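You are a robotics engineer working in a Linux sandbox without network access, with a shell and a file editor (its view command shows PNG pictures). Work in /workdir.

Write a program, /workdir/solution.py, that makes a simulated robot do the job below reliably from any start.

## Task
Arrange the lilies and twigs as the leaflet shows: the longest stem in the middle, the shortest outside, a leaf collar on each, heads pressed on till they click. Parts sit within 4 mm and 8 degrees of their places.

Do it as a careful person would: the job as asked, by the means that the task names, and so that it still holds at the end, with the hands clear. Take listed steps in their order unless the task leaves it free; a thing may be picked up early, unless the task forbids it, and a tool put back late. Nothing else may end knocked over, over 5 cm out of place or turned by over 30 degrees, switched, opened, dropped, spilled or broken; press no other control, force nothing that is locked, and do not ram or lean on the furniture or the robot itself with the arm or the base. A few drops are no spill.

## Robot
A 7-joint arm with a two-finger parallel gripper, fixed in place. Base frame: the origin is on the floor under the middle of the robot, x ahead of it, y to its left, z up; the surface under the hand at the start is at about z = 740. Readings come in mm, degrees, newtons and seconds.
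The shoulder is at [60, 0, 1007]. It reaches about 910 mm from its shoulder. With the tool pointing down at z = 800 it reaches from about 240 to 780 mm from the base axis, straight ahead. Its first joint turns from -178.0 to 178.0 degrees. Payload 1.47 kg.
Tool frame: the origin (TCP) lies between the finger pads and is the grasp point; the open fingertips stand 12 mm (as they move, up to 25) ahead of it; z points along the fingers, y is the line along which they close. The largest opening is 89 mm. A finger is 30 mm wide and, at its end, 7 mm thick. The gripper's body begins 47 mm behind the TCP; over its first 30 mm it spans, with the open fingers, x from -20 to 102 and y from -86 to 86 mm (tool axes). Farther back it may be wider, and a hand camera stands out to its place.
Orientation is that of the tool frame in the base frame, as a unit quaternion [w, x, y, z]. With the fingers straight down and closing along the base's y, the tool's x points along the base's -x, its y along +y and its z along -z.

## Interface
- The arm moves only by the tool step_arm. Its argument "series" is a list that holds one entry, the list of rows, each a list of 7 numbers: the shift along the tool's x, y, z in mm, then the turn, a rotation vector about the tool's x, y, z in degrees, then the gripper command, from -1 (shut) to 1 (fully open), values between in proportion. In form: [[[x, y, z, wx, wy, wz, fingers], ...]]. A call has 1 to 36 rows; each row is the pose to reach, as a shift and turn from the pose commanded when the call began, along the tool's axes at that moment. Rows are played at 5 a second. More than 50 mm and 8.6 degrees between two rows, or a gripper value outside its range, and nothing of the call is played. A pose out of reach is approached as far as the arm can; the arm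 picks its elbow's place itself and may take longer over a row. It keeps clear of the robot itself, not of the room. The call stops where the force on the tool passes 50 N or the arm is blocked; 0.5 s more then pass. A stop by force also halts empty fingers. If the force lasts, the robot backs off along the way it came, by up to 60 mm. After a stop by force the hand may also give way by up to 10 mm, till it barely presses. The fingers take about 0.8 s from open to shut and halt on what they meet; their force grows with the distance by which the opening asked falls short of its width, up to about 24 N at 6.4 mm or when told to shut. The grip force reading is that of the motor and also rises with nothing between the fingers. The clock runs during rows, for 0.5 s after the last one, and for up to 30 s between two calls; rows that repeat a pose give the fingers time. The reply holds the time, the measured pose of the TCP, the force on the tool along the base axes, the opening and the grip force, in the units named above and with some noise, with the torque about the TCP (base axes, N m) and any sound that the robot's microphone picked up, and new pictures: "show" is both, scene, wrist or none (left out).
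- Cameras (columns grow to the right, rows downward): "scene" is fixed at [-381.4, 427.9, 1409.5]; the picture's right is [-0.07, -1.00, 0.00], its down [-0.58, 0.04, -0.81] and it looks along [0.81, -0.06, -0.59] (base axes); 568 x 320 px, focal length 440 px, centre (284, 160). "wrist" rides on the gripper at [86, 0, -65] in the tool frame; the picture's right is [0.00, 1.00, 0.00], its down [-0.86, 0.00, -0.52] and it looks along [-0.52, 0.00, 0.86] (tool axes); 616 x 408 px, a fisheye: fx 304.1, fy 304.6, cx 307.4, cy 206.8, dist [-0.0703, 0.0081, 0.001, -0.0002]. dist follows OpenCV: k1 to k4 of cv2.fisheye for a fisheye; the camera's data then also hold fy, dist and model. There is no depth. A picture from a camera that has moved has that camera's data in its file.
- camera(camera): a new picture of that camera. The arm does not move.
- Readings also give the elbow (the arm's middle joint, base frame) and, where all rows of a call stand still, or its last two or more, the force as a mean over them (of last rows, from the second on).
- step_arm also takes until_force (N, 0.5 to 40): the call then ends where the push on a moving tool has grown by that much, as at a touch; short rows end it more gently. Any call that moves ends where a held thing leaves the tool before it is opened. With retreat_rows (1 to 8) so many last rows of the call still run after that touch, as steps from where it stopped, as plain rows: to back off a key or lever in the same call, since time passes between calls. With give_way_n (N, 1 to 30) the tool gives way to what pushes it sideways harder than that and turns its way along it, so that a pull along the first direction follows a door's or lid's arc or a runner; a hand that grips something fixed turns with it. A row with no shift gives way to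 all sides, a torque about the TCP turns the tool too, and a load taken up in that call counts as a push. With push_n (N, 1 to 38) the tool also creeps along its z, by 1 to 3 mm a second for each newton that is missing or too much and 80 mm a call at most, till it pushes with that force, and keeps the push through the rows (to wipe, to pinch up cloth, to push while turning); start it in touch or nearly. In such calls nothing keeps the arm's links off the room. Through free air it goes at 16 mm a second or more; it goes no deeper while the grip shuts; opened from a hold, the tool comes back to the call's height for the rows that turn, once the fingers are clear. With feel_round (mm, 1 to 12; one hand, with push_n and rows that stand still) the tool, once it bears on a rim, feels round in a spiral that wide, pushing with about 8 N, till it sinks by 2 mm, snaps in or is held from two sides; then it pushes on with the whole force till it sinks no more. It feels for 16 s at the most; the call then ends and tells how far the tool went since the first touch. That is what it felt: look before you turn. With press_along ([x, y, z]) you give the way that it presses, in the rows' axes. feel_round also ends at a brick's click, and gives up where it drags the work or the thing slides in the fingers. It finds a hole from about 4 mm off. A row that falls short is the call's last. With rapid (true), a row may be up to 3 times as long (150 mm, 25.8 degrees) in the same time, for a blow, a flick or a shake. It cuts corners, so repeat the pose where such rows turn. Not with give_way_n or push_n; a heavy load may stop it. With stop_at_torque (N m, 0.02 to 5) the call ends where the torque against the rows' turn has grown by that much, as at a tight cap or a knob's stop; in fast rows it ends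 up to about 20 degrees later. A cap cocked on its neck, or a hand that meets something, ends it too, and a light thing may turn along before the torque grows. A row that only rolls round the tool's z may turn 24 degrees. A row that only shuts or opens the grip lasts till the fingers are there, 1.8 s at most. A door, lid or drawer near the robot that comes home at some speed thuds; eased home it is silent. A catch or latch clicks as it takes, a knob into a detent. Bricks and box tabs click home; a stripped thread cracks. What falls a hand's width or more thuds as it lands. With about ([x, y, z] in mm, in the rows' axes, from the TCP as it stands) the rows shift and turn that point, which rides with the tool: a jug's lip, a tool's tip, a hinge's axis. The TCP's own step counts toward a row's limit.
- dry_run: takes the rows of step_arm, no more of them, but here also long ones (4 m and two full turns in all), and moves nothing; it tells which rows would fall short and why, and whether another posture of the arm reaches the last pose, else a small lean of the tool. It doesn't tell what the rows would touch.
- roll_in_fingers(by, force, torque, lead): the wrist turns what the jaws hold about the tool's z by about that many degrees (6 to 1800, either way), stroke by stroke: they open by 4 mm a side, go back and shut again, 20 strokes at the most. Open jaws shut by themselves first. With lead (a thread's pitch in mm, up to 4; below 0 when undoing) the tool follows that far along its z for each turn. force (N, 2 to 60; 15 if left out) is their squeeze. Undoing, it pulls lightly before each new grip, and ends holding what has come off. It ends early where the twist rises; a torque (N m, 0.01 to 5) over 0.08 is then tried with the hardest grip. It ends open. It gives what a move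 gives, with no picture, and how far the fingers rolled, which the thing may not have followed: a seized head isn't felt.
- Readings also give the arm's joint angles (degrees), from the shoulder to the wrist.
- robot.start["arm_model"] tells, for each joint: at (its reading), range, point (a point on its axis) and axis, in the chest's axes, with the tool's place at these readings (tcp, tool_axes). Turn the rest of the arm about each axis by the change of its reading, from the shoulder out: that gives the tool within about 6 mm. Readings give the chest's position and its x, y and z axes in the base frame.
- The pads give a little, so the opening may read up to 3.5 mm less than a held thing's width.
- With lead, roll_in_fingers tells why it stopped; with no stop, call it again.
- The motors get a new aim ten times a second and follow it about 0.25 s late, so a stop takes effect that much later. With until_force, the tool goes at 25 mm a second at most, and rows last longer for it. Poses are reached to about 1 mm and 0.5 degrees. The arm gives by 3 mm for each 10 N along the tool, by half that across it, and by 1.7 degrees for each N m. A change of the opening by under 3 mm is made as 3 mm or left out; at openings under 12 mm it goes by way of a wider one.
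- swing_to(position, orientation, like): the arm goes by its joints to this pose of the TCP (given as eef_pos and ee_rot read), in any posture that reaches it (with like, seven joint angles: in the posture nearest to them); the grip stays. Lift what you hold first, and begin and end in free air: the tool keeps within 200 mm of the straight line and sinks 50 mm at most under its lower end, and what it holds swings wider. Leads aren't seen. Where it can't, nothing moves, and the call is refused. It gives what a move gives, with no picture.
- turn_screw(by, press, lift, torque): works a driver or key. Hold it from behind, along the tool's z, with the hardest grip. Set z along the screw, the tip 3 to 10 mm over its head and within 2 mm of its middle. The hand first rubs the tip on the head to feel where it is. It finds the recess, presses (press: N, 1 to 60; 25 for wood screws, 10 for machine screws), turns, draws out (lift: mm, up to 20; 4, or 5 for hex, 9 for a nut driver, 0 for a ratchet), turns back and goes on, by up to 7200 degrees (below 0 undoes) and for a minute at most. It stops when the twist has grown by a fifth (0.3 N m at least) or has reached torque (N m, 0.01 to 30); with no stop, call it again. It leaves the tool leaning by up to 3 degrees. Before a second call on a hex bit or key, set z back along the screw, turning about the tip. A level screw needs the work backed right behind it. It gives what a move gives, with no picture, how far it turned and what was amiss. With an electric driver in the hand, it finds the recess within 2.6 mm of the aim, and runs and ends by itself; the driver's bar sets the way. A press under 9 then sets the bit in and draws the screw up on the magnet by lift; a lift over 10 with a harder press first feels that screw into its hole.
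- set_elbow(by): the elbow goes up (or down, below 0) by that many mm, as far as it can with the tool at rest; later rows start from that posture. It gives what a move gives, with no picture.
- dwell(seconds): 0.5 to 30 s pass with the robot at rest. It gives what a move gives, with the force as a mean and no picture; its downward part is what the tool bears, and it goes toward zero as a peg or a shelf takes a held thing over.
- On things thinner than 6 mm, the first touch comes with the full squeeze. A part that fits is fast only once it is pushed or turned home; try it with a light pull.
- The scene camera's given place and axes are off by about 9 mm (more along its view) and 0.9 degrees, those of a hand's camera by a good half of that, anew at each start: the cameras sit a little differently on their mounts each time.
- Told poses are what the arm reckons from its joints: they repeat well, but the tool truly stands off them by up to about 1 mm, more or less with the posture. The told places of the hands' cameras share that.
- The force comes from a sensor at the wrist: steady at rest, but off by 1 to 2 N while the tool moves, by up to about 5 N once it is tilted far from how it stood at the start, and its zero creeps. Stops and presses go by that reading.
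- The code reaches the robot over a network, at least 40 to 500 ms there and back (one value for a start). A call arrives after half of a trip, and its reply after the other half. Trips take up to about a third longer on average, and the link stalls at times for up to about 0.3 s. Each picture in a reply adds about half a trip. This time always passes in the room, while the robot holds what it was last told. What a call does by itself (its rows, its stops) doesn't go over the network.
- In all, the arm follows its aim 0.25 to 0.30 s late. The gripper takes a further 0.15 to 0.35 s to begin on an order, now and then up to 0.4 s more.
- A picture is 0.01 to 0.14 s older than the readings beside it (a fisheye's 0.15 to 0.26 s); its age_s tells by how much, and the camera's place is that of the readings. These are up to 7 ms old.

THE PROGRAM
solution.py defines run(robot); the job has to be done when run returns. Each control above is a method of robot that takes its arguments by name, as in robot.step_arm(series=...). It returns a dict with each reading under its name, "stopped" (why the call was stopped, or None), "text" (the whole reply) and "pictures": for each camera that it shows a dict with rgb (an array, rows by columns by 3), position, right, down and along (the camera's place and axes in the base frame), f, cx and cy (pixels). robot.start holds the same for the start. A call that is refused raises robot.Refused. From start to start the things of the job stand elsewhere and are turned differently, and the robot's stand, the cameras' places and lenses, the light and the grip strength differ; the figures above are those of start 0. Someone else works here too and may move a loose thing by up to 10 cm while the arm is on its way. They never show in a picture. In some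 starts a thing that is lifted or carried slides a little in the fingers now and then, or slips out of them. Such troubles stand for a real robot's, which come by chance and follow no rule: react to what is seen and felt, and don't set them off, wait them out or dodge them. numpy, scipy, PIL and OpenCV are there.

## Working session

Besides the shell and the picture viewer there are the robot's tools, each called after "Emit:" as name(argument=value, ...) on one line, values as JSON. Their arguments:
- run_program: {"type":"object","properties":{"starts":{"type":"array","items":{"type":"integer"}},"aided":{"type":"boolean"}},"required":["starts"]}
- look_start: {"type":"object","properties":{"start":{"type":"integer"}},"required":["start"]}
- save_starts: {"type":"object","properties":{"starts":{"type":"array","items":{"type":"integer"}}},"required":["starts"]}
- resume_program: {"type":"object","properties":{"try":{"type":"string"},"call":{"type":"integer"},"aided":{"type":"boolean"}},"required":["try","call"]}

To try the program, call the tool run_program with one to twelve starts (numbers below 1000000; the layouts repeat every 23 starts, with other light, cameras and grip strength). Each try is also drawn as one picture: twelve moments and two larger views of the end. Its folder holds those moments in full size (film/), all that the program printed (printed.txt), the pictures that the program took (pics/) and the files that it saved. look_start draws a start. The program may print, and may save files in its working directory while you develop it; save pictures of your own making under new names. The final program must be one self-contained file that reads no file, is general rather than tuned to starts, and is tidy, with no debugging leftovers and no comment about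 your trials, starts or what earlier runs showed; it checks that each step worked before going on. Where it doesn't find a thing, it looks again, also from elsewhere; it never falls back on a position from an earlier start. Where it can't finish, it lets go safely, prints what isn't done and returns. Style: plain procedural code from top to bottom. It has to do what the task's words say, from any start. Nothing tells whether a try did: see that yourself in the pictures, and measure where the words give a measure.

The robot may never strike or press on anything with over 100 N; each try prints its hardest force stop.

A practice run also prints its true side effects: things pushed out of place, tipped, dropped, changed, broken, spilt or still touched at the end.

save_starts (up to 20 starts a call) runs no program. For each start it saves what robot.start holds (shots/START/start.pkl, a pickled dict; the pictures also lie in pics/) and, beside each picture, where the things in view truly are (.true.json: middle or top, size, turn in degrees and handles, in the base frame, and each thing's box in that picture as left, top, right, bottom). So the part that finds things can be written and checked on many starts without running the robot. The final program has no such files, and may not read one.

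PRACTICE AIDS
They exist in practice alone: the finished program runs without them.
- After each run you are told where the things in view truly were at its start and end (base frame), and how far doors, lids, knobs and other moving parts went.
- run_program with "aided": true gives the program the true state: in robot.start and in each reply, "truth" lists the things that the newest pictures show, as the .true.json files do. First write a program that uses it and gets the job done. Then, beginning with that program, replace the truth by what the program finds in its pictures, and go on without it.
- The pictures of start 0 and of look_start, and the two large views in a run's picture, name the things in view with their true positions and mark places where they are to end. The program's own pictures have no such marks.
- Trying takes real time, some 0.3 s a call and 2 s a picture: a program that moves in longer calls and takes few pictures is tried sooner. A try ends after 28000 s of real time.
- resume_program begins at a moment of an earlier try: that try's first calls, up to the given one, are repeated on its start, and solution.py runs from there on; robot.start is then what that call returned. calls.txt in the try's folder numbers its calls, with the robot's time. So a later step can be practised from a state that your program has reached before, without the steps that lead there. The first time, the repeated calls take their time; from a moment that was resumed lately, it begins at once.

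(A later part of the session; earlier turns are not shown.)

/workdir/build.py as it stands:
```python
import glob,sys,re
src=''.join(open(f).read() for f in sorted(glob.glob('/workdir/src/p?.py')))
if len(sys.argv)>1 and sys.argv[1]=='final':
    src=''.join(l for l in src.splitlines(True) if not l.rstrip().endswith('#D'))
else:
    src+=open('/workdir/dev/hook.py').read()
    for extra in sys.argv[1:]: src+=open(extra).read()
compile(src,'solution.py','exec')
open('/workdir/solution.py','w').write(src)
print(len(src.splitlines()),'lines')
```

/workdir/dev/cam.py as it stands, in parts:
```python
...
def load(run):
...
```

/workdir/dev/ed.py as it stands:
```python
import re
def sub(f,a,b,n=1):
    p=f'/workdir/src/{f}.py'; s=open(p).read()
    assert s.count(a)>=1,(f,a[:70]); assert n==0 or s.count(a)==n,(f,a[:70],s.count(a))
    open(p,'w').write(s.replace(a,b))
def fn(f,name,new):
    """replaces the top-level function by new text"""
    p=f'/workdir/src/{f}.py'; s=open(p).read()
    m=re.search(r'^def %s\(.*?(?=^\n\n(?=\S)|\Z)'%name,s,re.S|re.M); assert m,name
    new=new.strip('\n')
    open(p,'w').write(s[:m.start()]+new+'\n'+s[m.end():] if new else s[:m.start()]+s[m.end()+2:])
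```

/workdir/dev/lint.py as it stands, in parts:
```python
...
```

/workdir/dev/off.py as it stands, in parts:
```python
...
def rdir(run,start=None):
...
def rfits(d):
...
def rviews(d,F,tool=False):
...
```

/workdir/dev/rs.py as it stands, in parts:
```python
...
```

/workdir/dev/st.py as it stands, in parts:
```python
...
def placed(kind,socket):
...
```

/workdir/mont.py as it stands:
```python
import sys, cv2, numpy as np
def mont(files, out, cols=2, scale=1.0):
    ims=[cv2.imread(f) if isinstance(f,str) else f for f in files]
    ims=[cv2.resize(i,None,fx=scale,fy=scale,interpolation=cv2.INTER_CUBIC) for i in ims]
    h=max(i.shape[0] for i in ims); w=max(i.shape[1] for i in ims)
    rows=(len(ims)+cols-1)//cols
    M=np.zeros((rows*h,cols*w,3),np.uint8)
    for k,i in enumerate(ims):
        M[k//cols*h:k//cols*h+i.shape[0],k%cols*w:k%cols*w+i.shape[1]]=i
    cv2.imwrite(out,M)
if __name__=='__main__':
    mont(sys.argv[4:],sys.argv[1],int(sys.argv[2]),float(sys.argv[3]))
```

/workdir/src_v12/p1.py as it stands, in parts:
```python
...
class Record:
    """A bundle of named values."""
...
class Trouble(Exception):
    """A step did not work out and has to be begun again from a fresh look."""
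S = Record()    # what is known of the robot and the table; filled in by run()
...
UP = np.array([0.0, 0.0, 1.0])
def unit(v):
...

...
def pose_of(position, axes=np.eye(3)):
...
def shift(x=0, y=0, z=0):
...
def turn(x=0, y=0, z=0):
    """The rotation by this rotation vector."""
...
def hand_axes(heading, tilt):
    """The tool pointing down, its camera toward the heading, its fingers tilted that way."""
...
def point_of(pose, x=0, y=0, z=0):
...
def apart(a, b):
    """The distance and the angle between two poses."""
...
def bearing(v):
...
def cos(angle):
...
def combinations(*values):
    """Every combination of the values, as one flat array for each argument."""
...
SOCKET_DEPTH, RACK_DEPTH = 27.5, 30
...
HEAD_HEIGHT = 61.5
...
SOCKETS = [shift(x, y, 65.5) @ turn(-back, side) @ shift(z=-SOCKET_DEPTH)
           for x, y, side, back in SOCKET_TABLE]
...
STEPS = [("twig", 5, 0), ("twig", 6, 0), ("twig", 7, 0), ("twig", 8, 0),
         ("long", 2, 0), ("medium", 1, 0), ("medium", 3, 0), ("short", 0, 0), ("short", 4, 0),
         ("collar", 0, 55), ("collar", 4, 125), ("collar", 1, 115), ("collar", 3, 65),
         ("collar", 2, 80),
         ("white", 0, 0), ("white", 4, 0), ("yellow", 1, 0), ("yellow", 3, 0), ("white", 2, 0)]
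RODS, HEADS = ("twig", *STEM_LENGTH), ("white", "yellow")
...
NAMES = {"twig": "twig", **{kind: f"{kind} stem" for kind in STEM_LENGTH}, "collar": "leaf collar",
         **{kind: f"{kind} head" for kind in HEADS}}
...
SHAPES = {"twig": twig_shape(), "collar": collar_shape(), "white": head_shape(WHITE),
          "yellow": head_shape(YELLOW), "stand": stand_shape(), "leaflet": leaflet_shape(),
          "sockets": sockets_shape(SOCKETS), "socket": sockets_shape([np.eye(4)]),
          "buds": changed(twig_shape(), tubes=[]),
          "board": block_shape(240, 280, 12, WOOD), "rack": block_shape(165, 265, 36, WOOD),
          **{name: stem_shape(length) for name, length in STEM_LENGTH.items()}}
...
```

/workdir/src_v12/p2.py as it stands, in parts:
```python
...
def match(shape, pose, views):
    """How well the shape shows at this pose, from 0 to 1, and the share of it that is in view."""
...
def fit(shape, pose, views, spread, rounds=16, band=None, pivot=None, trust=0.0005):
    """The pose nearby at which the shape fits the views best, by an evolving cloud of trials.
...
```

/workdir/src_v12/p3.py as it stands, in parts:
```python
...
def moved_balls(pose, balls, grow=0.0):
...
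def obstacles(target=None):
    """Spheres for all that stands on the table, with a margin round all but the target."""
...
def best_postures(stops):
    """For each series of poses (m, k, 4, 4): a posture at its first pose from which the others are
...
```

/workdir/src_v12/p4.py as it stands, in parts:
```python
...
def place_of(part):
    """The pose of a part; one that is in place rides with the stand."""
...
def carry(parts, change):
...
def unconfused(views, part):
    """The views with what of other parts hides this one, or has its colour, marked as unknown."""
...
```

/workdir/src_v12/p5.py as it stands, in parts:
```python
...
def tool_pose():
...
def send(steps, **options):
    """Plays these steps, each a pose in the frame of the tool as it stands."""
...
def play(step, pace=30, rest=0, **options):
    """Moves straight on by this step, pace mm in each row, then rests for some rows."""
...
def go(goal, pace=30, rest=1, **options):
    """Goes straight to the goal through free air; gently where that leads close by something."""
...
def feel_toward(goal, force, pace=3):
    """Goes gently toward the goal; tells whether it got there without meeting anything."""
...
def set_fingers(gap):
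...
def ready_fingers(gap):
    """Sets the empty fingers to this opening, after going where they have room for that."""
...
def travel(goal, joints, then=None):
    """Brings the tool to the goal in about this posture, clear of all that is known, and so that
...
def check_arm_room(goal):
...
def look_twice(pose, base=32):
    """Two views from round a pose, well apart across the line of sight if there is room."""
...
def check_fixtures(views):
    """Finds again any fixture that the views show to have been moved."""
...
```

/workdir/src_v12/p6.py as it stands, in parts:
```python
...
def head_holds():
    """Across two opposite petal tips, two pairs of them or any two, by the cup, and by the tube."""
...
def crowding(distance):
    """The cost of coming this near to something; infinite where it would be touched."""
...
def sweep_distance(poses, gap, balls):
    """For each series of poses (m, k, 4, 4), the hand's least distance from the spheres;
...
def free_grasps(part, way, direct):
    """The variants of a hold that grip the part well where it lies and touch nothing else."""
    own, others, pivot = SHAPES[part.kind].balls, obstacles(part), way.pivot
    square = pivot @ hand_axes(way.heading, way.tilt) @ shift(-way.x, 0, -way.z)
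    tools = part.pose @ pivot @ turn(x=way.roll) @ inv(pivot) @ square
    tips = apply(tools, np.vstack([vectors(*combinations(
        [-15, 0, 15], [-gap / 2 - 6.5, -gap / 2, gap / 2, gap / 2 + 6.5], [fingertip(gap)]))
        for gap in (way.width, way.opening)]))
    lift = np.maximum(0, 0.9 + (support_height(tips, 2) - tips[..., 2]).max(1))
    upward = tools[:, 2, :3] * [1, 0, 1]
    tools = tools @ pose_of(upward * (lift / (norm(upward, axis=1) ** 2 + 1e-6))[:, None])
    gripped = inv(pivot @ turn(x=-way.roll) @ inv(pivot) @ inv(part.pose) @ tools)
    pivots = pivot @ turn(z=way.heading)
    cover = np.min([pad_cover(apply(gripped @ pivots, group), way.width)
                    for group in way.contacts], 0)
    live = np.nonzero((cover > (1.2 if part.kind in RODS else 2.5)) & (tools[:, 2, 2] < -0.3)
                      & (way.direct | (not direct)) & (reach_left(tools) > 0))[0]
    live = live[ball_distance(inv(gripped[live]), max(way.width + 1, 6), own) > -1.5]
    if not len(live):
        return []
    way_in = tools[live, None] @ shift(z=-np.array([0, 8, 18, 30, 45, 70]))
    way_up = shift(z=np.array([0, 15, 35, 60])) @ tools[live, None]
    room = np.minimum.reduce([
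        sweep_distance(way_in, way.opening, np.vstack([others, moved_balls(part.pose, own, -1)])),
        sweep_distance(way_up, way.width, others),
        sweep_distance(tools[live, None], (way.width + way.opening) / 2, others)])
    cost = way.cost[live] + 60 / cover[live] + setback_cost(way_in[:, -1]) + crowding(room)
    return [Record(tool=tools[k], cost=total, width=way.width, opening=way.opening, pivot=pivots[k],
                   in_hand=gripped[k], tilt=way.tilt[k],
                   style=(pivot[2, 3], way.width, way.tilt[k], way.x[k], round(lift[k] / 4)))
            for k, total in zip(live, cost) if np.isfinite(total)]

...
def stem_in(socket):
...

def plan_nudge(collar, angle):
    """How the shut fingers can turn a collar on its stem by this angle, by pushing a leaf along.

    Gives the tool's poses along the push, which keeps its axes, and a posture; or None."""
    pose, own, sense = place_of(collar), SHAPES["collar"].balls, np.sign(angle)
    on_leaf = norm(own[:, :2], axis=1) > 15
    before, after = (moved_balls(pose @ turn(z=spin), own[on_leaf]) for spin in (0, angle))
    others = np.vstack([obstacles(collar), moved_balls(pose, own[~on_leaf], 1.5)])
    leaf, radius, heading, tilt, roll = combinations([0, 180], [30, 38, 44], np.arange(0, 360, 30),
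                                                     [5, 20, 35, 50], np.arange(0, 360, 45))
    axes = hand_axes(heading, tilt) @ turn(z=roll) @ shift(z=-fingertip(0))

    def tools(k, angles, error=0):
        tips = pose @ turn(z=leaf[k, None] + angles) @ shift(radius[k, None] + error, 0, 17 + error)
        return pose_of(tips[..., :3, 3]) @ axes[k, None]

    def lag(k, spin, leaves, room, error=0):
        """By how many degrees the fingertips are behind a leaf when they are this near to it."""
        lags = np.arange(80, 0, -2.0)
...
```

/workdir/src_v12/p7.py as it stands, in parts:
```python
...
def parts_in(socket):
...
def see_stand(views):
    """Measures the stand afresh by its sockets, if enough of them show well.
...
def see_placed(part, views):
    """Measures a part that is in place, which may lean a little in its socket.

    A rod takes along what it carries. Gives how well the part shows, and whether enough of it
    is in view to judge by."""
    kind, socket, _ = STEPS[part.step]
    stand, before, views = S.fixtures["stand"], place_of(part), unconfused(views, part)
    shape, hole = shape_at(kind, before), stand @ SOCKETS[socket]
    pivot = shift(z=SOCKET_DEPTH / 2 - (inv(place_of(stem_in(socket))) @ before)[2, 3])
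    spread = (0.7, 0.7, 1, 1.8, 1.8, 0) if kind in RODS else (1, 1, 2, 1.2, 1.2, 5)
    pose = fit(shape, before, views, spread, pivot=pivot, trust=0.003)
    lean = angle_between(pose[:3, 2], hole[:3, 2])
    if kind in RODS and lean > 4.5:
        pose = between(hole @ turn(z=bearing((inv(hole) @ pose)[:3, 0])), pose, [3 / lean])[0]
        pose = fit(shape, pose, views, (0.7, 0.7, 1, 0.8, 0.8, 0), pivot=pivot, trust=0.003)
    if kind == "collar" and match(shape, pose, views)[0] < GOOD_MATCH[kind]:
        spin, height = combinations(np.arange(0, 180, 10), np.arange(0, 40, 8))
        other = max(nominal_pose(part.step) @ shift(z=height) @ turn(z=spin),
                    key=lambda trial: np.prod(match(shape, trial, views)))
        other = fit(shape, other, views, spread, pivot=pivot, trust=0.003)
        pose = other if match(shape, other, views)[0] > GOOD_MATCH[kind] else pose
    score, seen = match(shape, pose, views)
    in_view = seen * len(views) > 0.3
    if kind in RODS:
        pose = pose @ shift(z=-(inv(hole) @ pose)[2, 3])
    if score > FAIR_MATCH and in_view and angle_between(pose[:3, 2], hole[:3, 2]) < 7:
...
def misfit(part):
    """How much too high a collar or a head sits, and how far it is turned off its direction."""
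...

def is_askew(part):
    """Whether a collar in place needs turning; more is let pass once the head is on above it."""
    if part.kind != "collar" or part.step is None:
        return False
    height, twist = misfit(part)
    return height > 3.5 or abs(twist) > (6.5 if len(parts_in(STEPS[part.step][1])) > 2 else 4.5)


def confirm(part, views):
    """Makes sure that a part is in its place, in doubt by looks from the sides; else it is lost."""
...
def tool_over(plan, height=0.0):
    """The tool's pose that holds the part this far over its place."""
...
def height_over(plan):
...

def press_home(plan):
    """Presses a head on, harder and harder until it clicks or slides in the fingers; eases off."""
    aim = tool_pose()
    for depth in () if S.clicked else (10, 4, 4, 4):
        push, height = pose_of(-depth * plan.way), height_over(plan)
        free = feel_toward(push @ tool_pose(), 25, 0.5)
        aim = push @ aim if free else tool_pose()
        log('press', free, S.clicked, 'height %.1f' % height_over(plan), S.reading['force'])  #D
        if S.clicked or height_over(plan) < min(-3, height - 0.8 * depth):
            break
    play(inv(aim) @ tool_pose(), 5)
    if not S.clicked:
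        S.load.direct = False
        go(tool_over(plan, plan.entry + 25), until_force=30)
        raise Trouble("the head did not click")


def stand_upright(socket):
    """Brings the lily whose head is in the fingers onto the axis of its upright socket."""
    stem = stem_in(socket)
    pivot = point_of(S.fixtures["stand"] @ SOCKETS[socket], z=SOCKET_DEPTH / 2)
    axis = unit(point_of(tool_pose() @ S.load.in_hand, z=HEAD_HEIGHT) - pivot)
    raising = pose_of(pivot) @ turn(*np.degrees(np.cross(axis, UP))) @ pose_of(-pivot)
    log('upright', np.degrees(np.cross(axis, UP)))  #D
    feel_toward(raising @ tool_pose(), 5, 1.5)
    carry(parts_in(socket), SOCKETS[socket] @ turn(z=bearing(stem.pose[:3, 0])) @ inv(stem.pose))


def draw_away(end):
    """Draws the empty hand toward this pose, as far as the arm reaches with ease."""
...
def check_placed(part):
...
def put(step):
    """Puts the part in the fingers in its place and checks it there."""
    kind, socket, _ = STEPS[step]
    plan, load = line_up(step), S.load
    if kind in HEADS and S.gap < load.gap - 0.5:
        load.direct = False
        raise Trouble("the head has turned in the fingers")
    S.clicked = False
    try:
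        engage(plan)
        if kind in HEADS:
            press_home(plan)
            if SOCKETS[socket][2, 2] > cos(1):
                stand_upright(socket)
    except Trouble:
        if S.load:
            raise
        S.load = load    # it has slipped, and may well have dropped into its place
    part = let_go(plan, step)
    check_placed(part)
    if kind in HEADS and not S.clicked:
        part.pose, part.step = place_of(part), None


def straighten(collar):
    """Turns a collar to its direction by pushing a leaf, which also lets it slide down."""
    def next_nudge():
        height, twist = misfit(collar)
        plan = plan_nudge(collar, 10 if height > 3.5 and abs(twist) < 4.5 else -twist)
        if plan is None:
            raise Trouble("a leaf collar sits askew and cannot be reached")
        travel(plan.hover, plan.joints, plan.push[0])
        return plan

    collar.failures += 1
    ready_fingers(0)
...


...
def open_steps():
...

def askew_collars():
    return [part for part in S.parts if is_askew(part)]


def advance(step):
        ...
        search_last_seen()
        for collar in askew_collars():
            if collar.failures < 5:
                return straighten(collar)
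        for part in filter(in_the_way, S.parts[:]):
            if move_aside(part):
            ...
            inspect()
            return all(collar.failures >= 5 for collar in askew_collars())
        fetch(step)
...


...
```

```bash
cd /workdir && tail -22 dev/off.py; cat > dev/t45.py <<'EOF'
exec(open('/workdir/dev/st.py').read())
import time
for run,start in ((39,199),(37,189),(37,205),(36,161),(36,169),(35,153)):
    d=rdir(run,start); FS=rfits(d)
    for F in FS:
        if not F['tag'].startswith('placed') or F['kind'] not in HEADS or not F['views']: continue
        V=rviews(d,F,False); S.fixtures=F['fixtures']
        S.parts=[Record(kind=k,pose=inv(S.fixtures['stand'])@p if s is not None else p,step=s) for k,p,s in F['parts']]
        part=placed('head',int(F['tag'][-1])); V=unconfused(V,part); shape=SHAPES[part.kind]
        before=F['before']; pivot=shift(z=SOCKET_DEPTH/2-(inv(place_of(stem_in(int(F['tag'][-1]))))@before)[2,3])
        out=[]
        for spin in (0,20,-20):
            pose=fit(shape,before@turn(z=spin),V,(1,1,2,1.2,1.2,5),pivot=pivot,trust=0.003)
            part.pose=inv(S.fixtures['stand'])@pose
            out.append('%+5.1f %.2f'%(misfit(part)[1],match(shape,pose,V)[0]))
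        print(start,F['call'],F['tag'],F['kind'][0],'%.2f'%F['score'][1],' | '.join(out),flush=True)
EOF
python dev/t45.py
```

```text
        for x,y in zip(*to_pixels(view.lens,p)): cv2.circle(im,(int(round((x-u+h)*k*16)),int(round((y-v+h)*k*16))),16,(0,0,255),-1,cv2.LINE_AA,4)
    return im
def maps_im(view):
    m=view.maps/255.; col=np.array([[120,60,20],[0,200,0],[0,55,130],[255,255,255],[0,230,255],[0,0,0],[30,70,110],[255,0,255],[0,0,0],[0,0,0]])
    im=np.clip(np.einsum('kij,kc->ijc',m,col),0,255).astype(np.uint8); im[np.isnan(view.known)]=(0,0,90); return im
import json
def rdir(run,start=None):
    return sorted(glob.glob(f'/workdir/runs/{run:03d}_start{"*" if start is None else start}'))[0]
def rpic(d,n):
    n=rnums(d)[n]
    p=json.load(open(f'{d}/pics/{n:03d}_wrist.json')); p['rgb']=cv2.imread(f'{d}/pics/{n:03d}_wrist.png')[...,::-1].copy(); return p
def rnums(d): return sorted(int(os.path.basename(f).split('_')[0]) for f in glob.glob(d+'/pics/*_wrist.json'))
def rfits(d):
    out=[]
    with open(d+'/fits.pkl','rb') as f:
        while True:
            try: out.append(pickle.load(f))
            except EOFError: return out
def rviews(d,F,tool=False):
    S.cast,S.mount,S.camera=F['cast'],F['mount'],F['camera']
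    V=[hand_view(rpic(d,n),g) for n,g in F['views']]
    return [Record(**{**vars(v),'told':S.camera}) for v in V] if tool else V
199 418 placed0 w 0.81  +1.4 0.47 | +20.8 0.41 | -27.1 0.44
199 446 placed4 w 0.80  +0.2 0.39 | +18.3 0.36 | -19.8 0.37
199 510 placed1 y 0.73  -3.0 0.61 | +17.5 0.50 |  -6.3 0.59
199 541 placed3 y 0.78 -12.3 0.61 | +29.2 0.73 | -28.9 0.71
199 594 placed2 w 0.85  +0.1 0.47 | +19.9 0.44 | -20.4 0.43
199 610 placed0 w 0.63  +0.6 0.68 |  +0.7 0.68 |  +0.4 0.68
199 610 placed4 w 0.68  +0.6 0.18 | +19.6 0.18 | -17.1 0.18
199 631 placed4 w 0.66  +0.7 0.46 |  +1.7 0.46 |  +0.5 0.46
199 631 placed1 y 0.59  -2.3 0.75 |  -1.8 0.75 |  -2.8 0.75
199 631 placed3 y 0.32 -29.8 0.79 | +29.3 0.79 | -30.0 0.79
199 631 placed2 w 0.39  +0.4 0.61 |  +1.6 0.62 |  -2.7 0.65
199 660 placed0 w 0.70  +0.9 0.68 |  +1.1 0.68 |  +0.7 0.68
199 660 placed4 w 0.36  +2.0 0.19 | +19.6 0.20 | -16.6 0.20
199 679 placed4 w 0.67  +1.7 0.46 |  +1.8 0.46 |  +0.9 0.46
199 679 placed1 y 0.54  -2.3 0.75 |  -1.8 0.75 |  -2.4 0.75
199 679 placed3 y 0.39 -29.2 0.80 | -28.8 0.79 | +29.9 0.80
199 679 placed2 w 0.54  +0.7 0.68 |  +1.2 0.69 |  +0.3 0.67
189 440 placed0 w 0.75  -2.1 0.39 | +14.5 0.33 |  -8.6 0.39
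189 466 placed4 w 0.70  -3.2 0.38 | +27.2 0.35 | -20.2 0.36
189 494 placed1 y 0.78  -0.3 0.79 | +10.0 0.68 |  -3.8 0.72
189 544 placed3 y 0.65  -0.3 0.72 |  +2.0 0.70 |  -0.6 0.72
189 575 placed2 w 0.77  +0.3 0.32 | +16.9 0.31 | -17.6 0.31
189 581 placed0 w 0.55  -2.0 0.49 |  -1.6 0.50 |  -2.9 0.48
189 581 placed4 w 0.64  -2.4 0.77 |  -1.9 0.76 |  -2.9 0.77
189 581 placed1 y 0.31  +0.7 0.67 |  +1.4 0.68 |  +0.4 0.68
189 581 placed3 y 0.57  -0.1 0.68 |  +0.2 0.68 |  -0.5 0.68
189 581 placed2 w 0.39 -13.9 0.59 | +13.5 0.32 | -14.1 0.59
205 532 placed0 w 0.75  -2.1 0.37 | +15.7 0.34 | -17.2 0.35
205 569 placed4 w 0.66 +11.9 0.35 | +24.5 0.34 | -23.6 0.33
205 598 placed1 y 0.74  -1.2 0.75 |  +0.1 0.74 |  -2.3 0.74
205 626 placed3 y 0.89  -0.5 0.78 |  +1.5 0.76 |  -1.6 0.76
205 745 placed2 w 0.77  -0.0 0.43 | +19.6 0.38 | -18.7 0.39
205 752 placed0 w 0.63  -2.8 0.71 |  -1.7 0.71 |  -3.3 0.71
205 752 placed4 w 0.55  -2.2 0.75 |  -3.6 0.76 |  -3.1 0.76
205 752 placed1 y 0.37  +0.3 0.73 |  +0.6 0.72 |  +0.1 0.73
205 752 placed3 y 0.38  +0.8 0.72 |  +1.2 0.71 |  -0.5 0.71
205 752 placed2 w 0.56  +1.9 0.56 |  +2.1 0.56 |  +1.1 0.56
161 444 placed0 w 0.76  +7.1 0.33 | +11.2 0.33 | -13.1 0.33
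161 474 placed4 w 0.79  -0.5 0.38 | +19.5 0.37 | -20.4 0.36
161 502 placed1 y 0.74  -0.8 0.75 |  -0.3 0.75 |  -1.6 0.75
161 533 placed3 y 0.76  -0.5 0.75 |  +0.1 0.75 |  -1.4 0.74
161 594 placed2 w 0.75  -0.9 0.61 |  -0.5 0.62 |  -1.3 0.63
161 601 placed0 w 0.65  +1.2 0.72 |  +1.8 0.72 |  +0.5 0.73
161 601 placed4 w 0.57  +1.0 0.79 |  +1.3 0.79 |  +0.4 0.80
161 601 placed1 y 0.35  +1.3 0.73 |  +1.5 0.74 |  +0.9 0.72
161 601 placed3 y 0.35  +0.4 0.72 |  +0.8 0.71 |  -0.6 0.71
161 601 placed2 w 0.54  -0.1 0.54 |  +0.2 0.53 |  -0.2 0.53
169 463 placed0 w 0.88  +6.5 0.38 | +13.5 0.39 | -26.1 0.34
169 519 placed4 w 0.84  +1.2 0.39 | +21.0 0.37 | -19.3 0.36
169 551 placed1 y 0.76  +0.6 0.68 |  +1.1 0.68 |  -0.7 0.68
169 582 placed3 y 0.79  -1.0 0.65 | +13.6 0.57 | -23.4 0.61
169 636 placed2 w 0.79  -0.4 0.59 |  +0.3 0.58 |  -1.4 0.58
169 643 placed0 w 0.69  +2.4 0.27 | +21.6 0.20 |  -7.2 0.25
169 650 placed0 w 0.75  +2.4 0.46 |  +2.9 0.46 |  +2.2 0.46
169 650 placed4 w 0.52  +1.7 0.45 |  +3.2 0.45 |  +0.1 0.46
169 650 placed1 y 0.42  +1.0 0.74 |  +1.8 0.74 |  +0.6 0.74
169 650 placed3 y 0.43  -0.3 0.74 |  +0.7 0.73 |  -0.8 0.74
169 650 placed2 w 0.63  -0.2 0.48 |  +0.9 0.48 |  -0.6 0.48
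153 396 placed0 w 0.74  -5.1 0.37 | +14.3 0.33 | -25.8 0.36
153 428 placed4 w 0.86  +0.1 0.42 | +20.2 0.40 | -19.8 0.40
153 456 placed1 y 0.74  -8.1 0.71 | +11.8 0.50 |  -8.5 0.71
153 485 placed3 y 0.71  -2.1 0.72 |  -0.9 0.73 |  -2.9 0.73
153 516 placed2 w 0.82  +0.3 0.41 | +20.4 0.38 | -19.7 0.38
153 533 placed0 w 0.63  +1.3 0.67 |  +1.7 0.67 |  +0.7 0.66
153 533 placed4 w 0.53  -0.5 0.18 | +18.6 0.18 | -20.0 0.18
153 544 placed4 w 0.69  -2.4 0.43 |  -1.9 0.42 |  -2.9 0.43
153 544 placed1 y 0.55  -8.0 0.72 |  -7.6 0.71 |  -8.3 0.71
153 544 placed3 y 0.34  -1.1 0.72 |  -0.8 0.71 |  -2.2 0.72
153 544 placed2 w 0.34 +11.7 0.55 | +13.6 0.56 | -26.3 0.32
153 576 placed0 w 0.69  +1.5 0.64 |  +2.0 0.64 |  +1.1 0.64
153 576 placed4 w 0.32  -2.9 0.17 | +15.5 0.17 | -20.5 0.18
153 590 placed4 w 0.70  -2.0 0.43 |  -1.7 0.43 |  -3.1 0.43
153 590 placed1 y 0.50  -8.3 0.72 |  -7.9 0.72 |  -8.8 0.72
153 590 placed3 y 0.41  -2.3 0.69 |  -1.7 0.69 |  -3.0 0.69
153 590 placed2 w 0.56 +11.2 0.63 | +11.4 0.64 | +11.1 0.63
```

```bash
cd /workdir && cat > dev/e60.py <<'EOF'
exec(open('/workdir/dev/ed.py').read())
# grasps of parts in place
sub('p6','''    own, others, pivot = SHAPES[part.kind].balls, obstacles(part), way.pivot
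    square = pivot @ hand_axes(way.heading, way.tilt) @ shift(-way.x, 0, -way.z)
    tools = part.pose @ pivot @ turn(x=way.roll) @ inv(pivot) @ square
''','''    pose, own, others, pivot = place_of(part), SHAPES[part.kind].balls, obstacles(part), way.pivot
    square = pivot @ hand_axes(way.heading, way.tilt) @ shift(-way.x, 0, -way.z)
    tools = pose @ pivot @ turn(x=way.roll) @ inv(pivot) @ square
''')
sub('p6','@ inv(pivot) @ inv(part.pose) @ tools)','@ inv(pivot) @ inv(pose) @ tools)')
sub('p6','moved_balls(part.pose, own, -1)])),','moved_balls(pose, own, -1)])),')
sub('p6','''def plan_nudge(collar, angle):
    """How the shut fingers can turn a collar on its stem by this angle, by pushing a leaf along.

    Gives the tool's poses along the push, which keeps its axes, and a posture; or None."""
    pose, own, sense = place_of(collar), SHAPES["collar"].balls, np.sign(angle)
''','''def plan_turn(head, angle):
    """A grasp of a head by which its lily can be turned in the socket by this angle, or None."""
    pose, others = place_of(head), obstacles(head)
    grasps = [grasp for way in head_holds()[:2] for grasp in free_grasps(head, way, False)]
    spins = pose @ turn(z=np.linspace(0, angle, int(abs(angle) / 4) + 2)) @ inv(pose)
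    for grasp in grasps:
        grasp.arc = spins @ grasp.tool
        way_out = grasp.arc[-1] @ shift(z=-np.array([0, 8, 18, 30, 45, 65]))
        grasp.cost += crowding(min(sweep_distance(grasp.arc[None], grasp.width, others)[0],
                                   sweep_distance(way_out[None], grasp.opening, others)[0]))
        grasp.cost += 25 * (grasp.width > 52) + 0.1 * apart(tool_pose(), grasp.tool)[1]
    grasps = sorted((g for g in grasps if np.isfinite(g.cost)), key=lambda g: g.cost)[:60]
    if not grasps:
        return None
    stops = np.array([[grasp.tool @ shift(z=-70), grasp.tool, grasp.arc[-1]] for grasp in grasps])
    joints, effort = best_postures(stops)
    k = np.argmin(effort + [grasp.cost for grasp in grasps])
    log('turn plan %.1f' % angle, len(grasps), np.array(grasps[k].style), 'cost %.0f+%.0f' % (grasps[k].cost, effort[k]))  #D
    grasps[k].hover, grasps[k].joints = stops[k, 0], joints[k]
    return grasps[k] if np.isfinite(effort[k]) else None


def plan_nudge(collar, pose, angle):
    """How the shut fingers can turn a collar from this pose by this angle, by pushing a leaf along.

    Gives the tool's poses along the push, which keeps its axes, and a posture; or None."""
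    own, sense = SHAPES["collar"].balls, np.sign(angle)
''')
sub('p6','''    leaf, radius, heading, tilt, roll = combinations([0, 180], [30, 38, 44], np.arange(0, 360, 30),
                                                     [5, 20, 35, 50], np.arange(0, 360, 45))
''','''    leaf, radius, heading, tilt, roll = combinations([0, 180], [30, 38, 44], np.arange(0, 360, 30),
                                                     np.arange(5, 90, 15), np.arange(0, 360, 45))
''')
# the spin of a head
sub('p7','''    spread = (0.7, 0.7, 1, 1.8, 1.8, 0) if kind in RODS else (1, 1, 2, 1.2, 1.2, 5)
    pose = fit(shape, before, views, spread, pivot=pivot, trust=0.003)
''','''    spread = (0.7, 0.7, 1, 1.8, 1.8, 0) if kind in RODS else (1, 1, 2, 1.2, 1.2, 5)
    pose = fit(shape, before, views, (*spread[:5], 5 * (kind == "collar")), pivot=pivot, trust=0.003)
    if kind in HEADS:
        other = max((fit(shape, pose @ turn(z=spin), views, spread, pivot=pivot, trust=0.001)
                     for spin in (0, 20, -20)), key=lambda trial: match(shape, trial, views)[0])
        gain = match(shape, other, views)[0] - match(shape, pose, views)[0]
        log('  spin %.1f gain %.3f' % (bearing((inv(pose) @ other)[:3, 0]), gain))  #D
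        pose = other if gain > 0.03 else pose
''')
fn('p7','is_askew','''
def is_askew(part):
    """Whether a collar or a head in place needs turning; more is let pass on a finished lily."""
    if part.kind in RODS or part.step is None:
        return False
    height, twist = misfit(part)
    limit = 6.5 if len(parts_in(STEPS[part.step][1])) > 2 else 4.5
    return abs(twist) > limit or part.kind == "collar" and height > 3.5
''')
EOF
python dev/e60.py && cat > dev/t45.py <<'EOF'
exec(open('/workdir/dev/st.py').read())
import time
def log_fit(*a): pass
def log(*a): print('   ',*a,end='')
for run,start in ((39,199),(37,189),(37,205),(36,161),(36,169),(35,153)):
    d=rdir(run,start); FS=rfits(d); est={}
    for F in FS:
        if not F['tag'].startswith('placed') or F['kind'] not in HEADS or not F['views']: continue
        V=rviews(d,F,False); S.fixtures=F['fixtures']; k=int(F['tag'][-1])
        S.parts=[Record(kind=k_,pose=inv(S.fixtures['stand'])@p if s is not None else p,step=s) for k_,p,s in F['parts']]
        part=placed('head',k); part.pose=inv(S.fixtures['stand'])@F['before']
        if k in est: part.pose=part.pose@turn(z=est[k]-misfit(part)[1])
        print(start,F['call'],F['tag'],F['kind'][0],end='')
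        t=time.time(); sc=see_placed(part,V); est[k]=misfit(part)[1]
        print('  score %.2f twist %.1f  %.1fs'%(sc[0],est[k],time.time()-t),flush=True)
EOF
python dev/t45.py | awk '{print}' | cut -c1-100
```

```text
199 418 placed0 w      spin 1.5 gain 0.002  score 0.46 twist -0.1  0.5s
199 446 placed4 w      spin 0.2 gain 0.001  score 0.39 twist -0.2  0.6s
199 510 placed1 y      spin -2.7 gain 0.014  score 0.60 twist -0.1  0.5s
199 541 placed3 y      spin 29.2 gain 0.142  score 0.73 twist 29.2  0.5s
199 594 placed2 w      spin -0.1 gain 0.001  score 0.46 twist -0.2  0.5s
199 610 placed0 w      spin 0.7 gain 0.014  score 0.67 twist -0.1  0.9s
199 610 placed4 w      spin -15.4 gain 0.003  score 0.18 twist -0.2  0.8s
199 631 placed4 w      spin 0.8 gain 0.015  score 0.45 twist -0.2  1.0s
199 631 placed1 y      spin -2.4 gain 0.052  score 0.76 twist -2.5  0.7s
199 631 placed3 y      spin 0.8 gain -0.001  score 0.79 twist 29.2  1.0s
199 631 placed2 w      spin -2.5 gain 0.026  score 0.62 twist -0.2  1.0s
199 660 placed0 w      spin 0.9 gain 0.009  score 0.68 twist -0.1  1.0s
199 660 placed4 w      spin -19.4 gain 0.011  score 0.19 twist -0.2  0.9s
199 679 placed4 w      spin 1.2 gain 0.031  score 0.47 twist 1.0  1.0s
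199 679 placed1 y      spin 0.5 gain 0.005  score 0.75 twist -2.5  1.0s
199 679 placed3 y      spin 1.5 gain 0.001  score 0.79 twist 29.2  0.9s
199 679 placed2 w      spin 0.9 gain 0.011  score 0.68 twist -0.2  1.0s
189 440 placed0 w      spin -7.0 gain 0.017  score 0.39 twist -0.1  0.5s
189 466 placed4 w      spin -4.2 gain 0.015  score 0.37 twist -0.8  0.6s
189 494 placed1 y      spin -0.2 gain -0.007  score 0.78 twist -0.2  0.5s
189 544 placed3 y      spin 1.3 gain 0.010  score 0.73 twist 0.0  0.6s
189 575 placed2 w      spin -0.9 gain -0.000  score 0.33 twist -0.0  0.6s
189 581 placed0 w      spin -2.0 gain 0.016  score 0.48 twist -0.2  0.9s
189 581 placed4 w      spin -1.6 gain 0.027  score 0.74 twist -0.8  0.7s
189 581 placed1 y      spin 0.8 gain 0.013  score 0.66 twist -0.2  1.1s
189 581 placed3 y      spin 0.1 gain 0.001  score 0.68 twist 0.0  1.0s
189 581 placed2 w      spin -14.0 gain 0.253  score 0.59 twist -14.0  1.0s
205 532 placed0 w      spin -1.5 gain 0.011  score 0.36 twist -0.2  0.5s
205 569 placed4 w      spin 19.9 gain 0.005  score 0.34 twist 0.1  0.5s
205 598 placed1 y      spin -1.3 gain 0.012  score 0.74 twist -0.2  0.6s
205 626 placed3 y      spin -0.2 gain 0.002  score 0.78 twist -0.4  0.6s
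205 745 placed2 w      spin -2.6 gain 0.001  score 0.43 twist 0.1  0.6s
205 752 placed0 w      spin -2.4 gain 0.034  score 0.71 twist -2.7  1.0s
205 752 placed4 w      spin -2.5 gain 0.037  score 0.76 twist -2.4  1.1s
205 752 placed1 y      spin 0.5 gain 0.002  score 0.73 twist -0.2  1.0s
205 752 placed3 y      spin 0.2 gain 0.007  score 0.71 twist -0.4  1.0s
205 752 placed2 w      spin 1.2 gain 0.036  score 0.57 twist 1.2  1.0s
161 444 placed0 w      spin -15.0 gain 0.012  score 0.33 twist 0.2  0.6s
161 474 placed4 w      spin 0.3 gain -0.001  score 0.38 twist -0.6  0.5s
161 502 placed1 y      spin -1.0 gain 0.018  score 0.74 twist 0.1  0.5s
161 533 placed3 y      spin -0.8 gain 0.009  score 0.74 twist 0.2  0.6s
161 594 placed2 w      spin -1.0 gain 0.016  score 0.62 twist -0.4  0.4s
161 601 placed0 w      spin 0.8 gain 0.012  score 0.71 twist 0.2  1.1s
161 601 placed4 w      spin 1.7 gain 0.013  score 0.79 twist -0.6  1.1s
161 601 placed1 y      spin 1.3 gain 0.015  score 0.71 twist 0.1  1.0s
161 601 placed3 y      spin 0.2 gain 0.000  score 0.72 twist 0.2  1.0s
161 601 placed2 w      spin 0.3 gain -0.002  score 0.54 twist -0.4  0.9s
169 463 placed0 w      spin 11.4 gain 0.030  score 0.39 twist 11.5  0.5s
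169 519 placed4 w      spin -0.9 gain 0.020  score 0.39 twist 0.0  0.5s
169 551 placed1 y      spin 0.7 gain 0.009  score 0.68 twist -0.0  0.5s
169 582 placed3 y      spin -0.5 gain 0.027  score 0.63 twist -0.0  0.5s
169 636 placed2 w      spin -0.6 gain 0.002  score 0.58 twist 0.4  0.5s
169 643 placed0 w      spin -9.2 gain 0.035  score 0.27 twist 11.5  0.9s
169 650 placed0 w      spin -9.4 gain 0.153  score 0.47 twist 2.1  1.0s
169 650 placed4 w      spin 2.0 gain 0.000  score 0.46 twist 0.0  1.0s
169 650 placed1 y      spin 0.8 gain 0.014  score 0.72 twist -0.0  0.8s
169 650 placed3 y      spin -0.7 gain 0.007  score 0.74 twist -0.0  0.6s
169 650 placed2 w      spin -0.6 gain -0.002  score 0.48 twist 0.4  0.5s
153 396 placed0 w      spin -5.9 gain -0.006  score 0.37 twist 0.2  0.4s
153 428 placed4 w      spin 0.4 gain -0.007  score 0.42 twist 0.1  0.6s
153 456 placed1 y      spin -8.1 gain 0.167  score 0.72 twist -8.2  0.5s
153 485 placed3 y      spin -2.3 gain 0.038  score 0.75 twist -2.1  0.6s
153 516 placed2 w      spin 1.8 gain -0.003  score 0.41 twist 0.1  0.6s
153 533 placed0 w      spin 1.4 gain 0.015  score 0.66 twist 0.2  1.1s
153 533 placed4 w      spin -18.3 gain 0.006  score 0.18 twist 0.1  1.1s
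153 544 placed4 w      spin -2.9 gain 0.033  score 0.43 twist -2.9  1.0s
153 544 placed1 y      spin 0.3 gain 0.005  score 0.71 twist -8.2  0.8s
153 544 placed3 y      spin -0.1 gain 0.004  score 0.72 twist -2.2  1.0s
153 544 placed2 w      spin 13.4 gain 0.134  score 0.56 twist 13.5  1.1s
153 576 placed0 w      spin 1.4 gain 0.010  score 0.63 twist 0.2  1.1s
153 576 placed4 w      spin 2.9 gain 0.019  score 0.17 twist -2.9  1.1s
153 590 placed4 w      spin 0.3 gain -0.001  score 0.43 twist -2.9  0.8s
153 590 placed1 y      spin -0.2 gain -0.001  score 0.72 twist -8.2  1.0s
153 590 placed3 y      spin -0.3 gain 0.006  score 0.69 twist -2.2  1.1s
153 590 placed2 w      spin -2.3 gain 0.027  score 0.61 twist 13.5  1.1s
```

```bash
cd /workdir && cat > dev/e61.py <<'EOF'
exec(open('/workdir/dev/ed.py').read())
sub('p7','''    spread = (0.7, 0.7, 1, 1.8, 1.8, 0) if kind in RODS else (1, 1, 2, 1.2, 1.2, 5)
    pose = fit(shape, before, views, (*spread[:5], 5 * (kind == "collar")), pivot=pivot, trust=0.003)
    if kind in HEADS:
        other = max((fit(shape, pose @ turn(z=spin), views, spread, pivot=pivot, trust=0.001)
                     for spin in (0, 20, -20)), key=lambda trial: match(shape, trial, views)[0])
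        gain = match(shape, other, views)[0] - match(shape, pose, views)[0]
        log('  spin %.1f gain %.3f' % (bearing((inv(pose) @ other)[:3, 0]), gain))  #D
        pose = other if gain > 0.03 else pose
''','''    spread = (0.7, 0.7, 1, 1.8, 1.8, 0) if kind in RODS else (1, 1, 2, 1.2, 1.2, 5)
    pose = fit(shape, before, views, spread if kind not in HEADS else (*spread[:5], 0),
               pivot=pivot, trust=0.003)
    if kind in HEADS:
        spun = [fit(shape, pose @ turn(z=spin), views, spread, pivot=pivot, trust=0.001)
                for spin in (0, 20, -20)]
        pose = max([pose, *spun], key=lambda trial: match(shape, trial, views)[0]
                   - 0.002 * apart(pose, trial)[1] - 0.015 * (trial is not pose))
''')
fn('p7','stand_upright','''
def stand_upright(socket, head):
    """Stands a lily straight if its socket is upright; its head is in the fingers, at this pose."""
    if SOCKETS[socket][2, 2] < cos(1):
        return
    stem = stem_in(socket)
    pivot = point_of(S.fixtures["stand"] @ SOCKETS[socket], z=SOCKET_DEPTH / 2)
    axis = unit(point_of(head, z=HEAD_HEIGHT) - pivot)
    raising = pose_of(pivot) @ turn(*np.degrees(np.cross(axis, UP))) @ pose_of(-pivot)
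    log('upright', np.degrees(np.cross(axis, UP)))  #D
    feel_toward(raising @ tool_pose(), 5, 1.5)
    carry(parts_in(socket), SOCKETS[socket] @ turn(z=bearing(stem.pose[:3, 0])) @ inv(stem.pose))
''')
fn('p7','press_home','''
def press_home(plan):
    """Presses a head on, harder and harder until it clicks or slides in the fingers; eases off.

    One that has begun to turn in the fingers is not pressed."""
    aim = tool_pose()
    for depth in () if S.clicked or has_turned() else (10, 4, 4, 4):
        push, height = pose_of(-depth * plan.way), height_over(plan)
        free = feel_toward(push @ tool_pose(), 25, 0.5)
        aim = push @ aim if free else tool_pose()
        log('press', free, S.clicked, 'height %.1f' % height_over(plan), S.reading['force'])  #D
        if S.clicked or height_over(plan) < min(-3, height - 0.8 * depth):
            break
    play(inv(aim) @ tool_pose(), 5)
    if not S.clicked:
        S.load.direct = False
        go(tool_over(plan, plan.entry + 25), until_force=30)
        raise Trouble("the head did not click")
''')
sub('p7','''def press_home(plan):''','''def has_turned():
    """Whether the head in the fingers has turned there, which makes it narrower."""
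    return S.gap < S.load.gap - 0.5


def press_home(plan):''')
sub('p7','if kind in HEADS and S.gap < load.gap - 0.5:','if kind in HEADS and has_turned():')
sub('p7','''            if SOCKETS[socket][2, 2] > cos(1):
                stand_upright(socket)
''','''            stand_upright(socket, tool_pose() @ load.in_hand)
''')
fn('p7','straighten','''
# ---------------------------------------------------------------- straightening a lily

def see_from(hover, part):
    views = look_twice(hover)
    check_fixtures(views)
    see_stand(views)
    see_placed(part, views)


def nudge(collar):
    """Turns a collar to its direction by pushing a leaf, which also lets it slide down."""
    def next_plan():
        height, twist = misfit(collar)
        plan = plan_nudge(collar, place_of(collar),
                          10 if height > 3.5 and abs(twist) < 4.5 else -twist)
        if plan is None:
            raise Trouble("a leaf collar sits askew and cannot be reached")
        travel(plan.hover, plan.joints, plan.push[0])
        return plan

    ready_fingers(0)
    see_from(next_plan().hover, collar)
    if not is_askew(collar) and abs(misfit(collar)[1]) < 4.5:
        return
    plan = next_plan()
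    if not feel_toward(plan.push[0], 4):
        raise Trouble("the fingers met something on their way to a leaf")
    send(inv(tool_pose()) @ plan.push[1:], until_force=4)
    collar.pose = collar.pose @ turn(z=plan.angle)
    go(plan.off, 10)
    draw_away(plan.off @ shift(z=-55))
    check_placed(collar)


def turn_lily(collar, head, angle):
    """Turns a whole lily in its socket by this angle, holding it by its head."""
    def next_plan():
        plan = plan_turn(head, bearing((inv(head.pose) @ goal)[:3, 0]))
        if plan is None:
            raise Trouble("a lily sits askew and cannot be reached")
        travel(plan.hover, plan.joints, plan.tool)
        return plan

    socket, goal = STEPS[head.step][1], head.pose @ turn(z=angle)
    ready_fingers(25)
    see_from(next_plan().hover, head)
    plan = next_plan()
    set_fingers(plan.opening)
    check_arm_room(plan.tool)
    if not feel_toward(plan.tool, 4):
        raise Trouble("the fingers met something on their way to a head")
    try:
        set_fingers(0)
        log('gap', S.gap, plan.width, S.reading['force'])  #D
        if abs(S.gap - plan.width) < 4:
            send(inv(tool_pose()) @ plan.arc[1:], until_force=6)
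            spin = bearing((inv(place_of(head)) @ tool_pose() @ plan.in_hand)[:3, 0])
            carry(parts_in(socket), head.pose @ turn(z=spin) @ inv(head.pose))
            stand_upright(socket, place_of(head))
    finally:
        set_fingers(plan.opening)
    draw_away(tool_pose() @ shift(z=-65))
    check_placed(head)
    confirm(collar, [])


def straighten(part):
    """Does the next move toward giving a lily's head and collar their directions.

    Turning the head takes the collar along, so it is turned only to where that can be put right.
    If there is no such way, the collar comes first."""
    part.failures += 1
    _, collar, *heads = sorted(parts_in(STEPS[part.step][1]), key=lambda other: other.step)
    if not heads:
        return nudge(collar)
    head, twist = heads[0], misfit(collar)[1]
    to_direction = -misfit(head)[1] if is_askew(head) and head.failures < 4 else 0
    for angle in sorted(to_direction + np.array([0, -60, 60]), key=abs):
        left = (twist + angle + 90) % 180 - 90
        if abs(left) < 5 or plan_nudge(collar, place_of(collar) @ turn(z=angle), -left):
            if not angle:
                return nudge(collar) if is_askew(collar) else None
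            if plan_turn(head, angle):
                return turn_lily(collar, head, angle)
    head.failures = 5
    if is_askew(collar):
        turn_lily(collar, head, -twist)
''')
sub('p7','''def askew_collars():
    return [part for part in S.parts if is_askew(part)]
''','''def askew_parts():
    return [part for part in S.parts if is_askew(part)]
''')
sub('p7','''        for collar in askew_collars():
            if collar.failures < 5:
                return straighten(collar)
''','''        for part in askew_parts():
            if part.failures < 5:
                return straighten(part)
''')
sub('p7','return all(collar.failures >= 5 for collar in askew_collars())','return all(part.failures >= 5 for part in askew_parts())')
sub('p7','''    for collar in askew_collars():
        print(f"Not done: the leaf collar at socket {STEPS[collar.step][1] + 1} sits askew.")
    if not open_steps() and not askew_collars():''','''    for part in askew_parts():
        print(f"Not done: the {NAMES[part.kind]} at socket {STEPS[part.step][1] + 1} sits askew.")
    if not open_steps() and not askew_parts():''')
EOF
python dev/e61.py && python build.py && python dev/lint.py | grep -v "unused local"; awk 'length>100 && !/#D/' src/*.py; grep -n "def lose" -A12 src/p4.py; grep -n "def unconfused" -A14 src/p4.py
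```

```text
2877 lines
unused ['DEFAULTS', 'log_grasps', 'run', 'stem_shape']
288:def lose(part):
289-    S.parts.remove(part)
290-    S.last_seen.append((part.kind, middle_of(part)))
291-
292-
293-def missing(kind):
294-    known = S.parts + [S.load] * bool(S.load)
295-    return sum(step[0] == kind for step in STEPS) - sum(part.kind == kind for part in known)
296-
297-
298-# What is searched for, the plainest first: kinds, stance, colour, heights, and the blob's size.
299-SEARCHES = [(("twig",), "standing", BARK, (12, 25, 35, 52, 68), 1.5),
300-            (tuple(STEM_LENGTH), "standing", GREEN, (12, 25, 35, 45, 58), 1.5),
129:def unconfused(views, part):
130-    """The views with what of other parts hides this one, or has its colour, marked as unknown."""
131-    colours, middle = {colour for _, colour in pieces_of(part.kind, np.eye(4))}, middle_of(part)
132-    pieces = [piece for other in all_but(part) for piece in pieces_of(other.kind, place_of(other))]
133-
134-    def confusing(eye):
135-        distance = norm(middle - eye[:3, 3])
136-        return [points for points, colour in pieces if apply(inv(eye), points)[:, 2].min() > 0
137-                and (colour in colours or norm(points - eye[:3, 3], axis=1).min() < distance)]
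138-
139-    return [blank_out(view, confusing(eye_of(view))) for view in views]
140-
141-
142-def all_but(part):
143-    return [other for other in S.parts if other is not part]
```

```bash
cd /workdir && cat > dev/e62.py <<'EOF'
exec(open('/workdir/dev/ed.py').read())
fn('p7','is_askew','''
def is_askew(part):
    """Whether a collar or a head in place needs turning; more is let pass on a finished lily."""
    if part.kind in RODS or part.step is None:
        return False
    (height, twist), finished = misfit(part), len(parts_in(STEPS[part.step][1])) > 2
    if part.kind in HEADS:
        return finished and abs(twist) > 6
    return height > 3.5 or abs(twist) > (6.5 if finished else 4.5)
''')
sub('p7','''            spin = bearing((inv(place_of(head)) @ tool_pose() @ plan.in_hand)[:3, 0])
            carry(parts_in(socket), head.pose @ turn(z=spin) @ inv(head.pose))
            stand_upright(socket, place_of(head))
''','''            held = tool_pose() @ plan.in_hand
            spin = bearing((inv(place_of(head)) @ held)[:3, 0])
            carry(parts_in(socket), head.pose @ turn(z=spin) @ inv(head.pose))
            stand_upright(socket, held)
''')
fn('p7','straighten','''
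def straighten(part):
    """Makes the next move toward giving a lily's head and collar their directions.

    Turning the head takes the collar along, so it is turned only to where that can be put right.
    If there is no such way, the collar comes first."""
    part.failures += 1
    _, collar, *heads = sorted(parts_in(STEPS[part.step][1]), key=lambda other: other.step)
    if not heads:
        return nudge(collar)
    head, twist = heads[0], misfit(collar)[1]
    for angle in sorted([0, -60, 60] - misfit(head)[1] * (part is head), key=abs):
        left = (twist + angle + 90) % 180 - 90
        if abs(left) < 5 or plan_nudge(collar, place_of(collar) @ turn(z=angle), -left):
            if not angle:
                return nudge(collar)
            if plan_turn(head, angle):
                return turn_lily(collar, head, angle)
    head.failures = MOST_TURNS
    if part is collar:
        turn_lily(collar, head, -twist)
''')
sub('p7','''def askew_parts():
    return [part for part in S.parts if is_askew(part)]
''','''def askew_parts():
    """The heads, and then the collars, that need turning."""
    return sorted(filter(is_askew, S.parts), key=lambda part: -part.step)
''')
sub('p7','if part.failures < 5:','if part.failures < MOST_TURNS:')
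sub('p7','part.failures >= 5 for','part.failures >= MOST_TURNS for')
sub('p7','''straightening a lily

''','''straightening a lily

MOST_TURNS = 5    # how often a head or a collar is put right at most


''')
EOF
python dev/e62.py && python dev/rs.py 39 199 631 && python build.py dev/_resume.py && python dev/lint.py | grep -v "unused local"; awk 'length>100 && !/#D/' src/*.py; python -c "
import numpy as np
print(sorted([0,-60,60]-np.float64(3.)*True,key=abs), sorted([0,-60,60]-np.float64(3.)*False,key=abs))"
```

```text
2894 lines
unused ['log_grasps', 'run', 'stem_shape']
[np.float64(-3.0), np.float64(57.0), np.float64(-63.0)] [np.float64(0.0), np.float64(-60.0), np.float64(60.0)]
```

Emit:
resume_program(try="039_start199", call=631)

```text
start 199: the program ran to its end; ended at 1981 s after 76 calls; force stops 0; side effects: none; picture: runs/040_start199/film.png
truly, at the start (base frame, mm): wooden flower stand middle [386.0, -147.0, 773.0], turned -147.0 degrees; short green stem middle [258.0, 174.0, 796.0], turned -87.0 degrees; green leaf collar middle [480.0, -656.0, 755.0], turned 79.0 degrees; medium green stem middle [318.0, 176.0, 808.0], turned -87.0 degrees; green leaf collar middle [345.0, -387.0, 767.0], turned 11.0 degrees; long green stem middle [321.0, 116.0, 821.0], turned -87.0 degrees; green leaf collar middle [512.0, -480.0, 767.0], turned 177.0 degrees; medium green stem middle [263.0, 54.0, 808.0], turned -87.0 degrees; green leaf collar middle [463.0, -341.0, 767.0], turned 161.0 degrees; short green stem middle [261.0, 114.0, 796.0], turned -87.0 degrees; green leaf collar middle [353.0, -587.0, 755.0], turned 88.0 degrees; brown willow twig middle [395.0, 163.0, 852.0], turned -87.0 degrees; brown willow twig middle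 [399.0, 73.0, 852.0], turned -87.0 degrees; brown willow twig middle [474.0, 166.0, 852.0], turned -87.0 degrees; brown willow twig middle [478.0, 76.0, 852.0], turned -87.0 degrees; white lily head middle [255.0, -479.0, 762.0], turned -137.0 degrees
truly, at the end (base frame, mm): wooden flower stand middle [386.0, -147.0, 773.0], turned -147.0 degrees; short green stem middle [490.0, -53.0, 827.0], turned -52.0 degrees; green leaf collar middle [310.0, -169.0, 866.0], turned 92.0 degrees; medium green stem middle [434.0, -89.0, 840.0], turned -55.0 degrees; green leaf collar middle [254.0, -206.0, 840.0], turned 157.0 degrees; long green stem middle [373.0, -128.0, 853.0], turned -176.0 degrees; green leaf collar middle [437.0, -87.0, 866.0], turned -31.0 degrees; medium green stem middle [313.0, -167.0, 840.0], turned -99.0 degrees; green leaf collar middle [493.0, -51.0, 840.0], turned -90.0 degrees; green leaf collar middle [373.0, -129.0, 891.0], turned -69.0 degrees; brown willow twig middle [375.0, -207.0, 883.0], turned -88.0 degrees; brown willow twig middle [311.0, -247.0, 882.0], turned -97.0 degrees; brown willow twig middle [444.0, -163.0, 883.0], turned -57.0 degrees; brown willow twig middle [508.0, -120.0, 882.0], turned -57.0 degrees; white lily head middle [244.0, -212.0, 895.0], turned 154.0 degrees; yellow lily head middle [443.0, -84.0, 921.0], turned -30.0 degrees
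All twigs, stems, collars and heads are in place.
```

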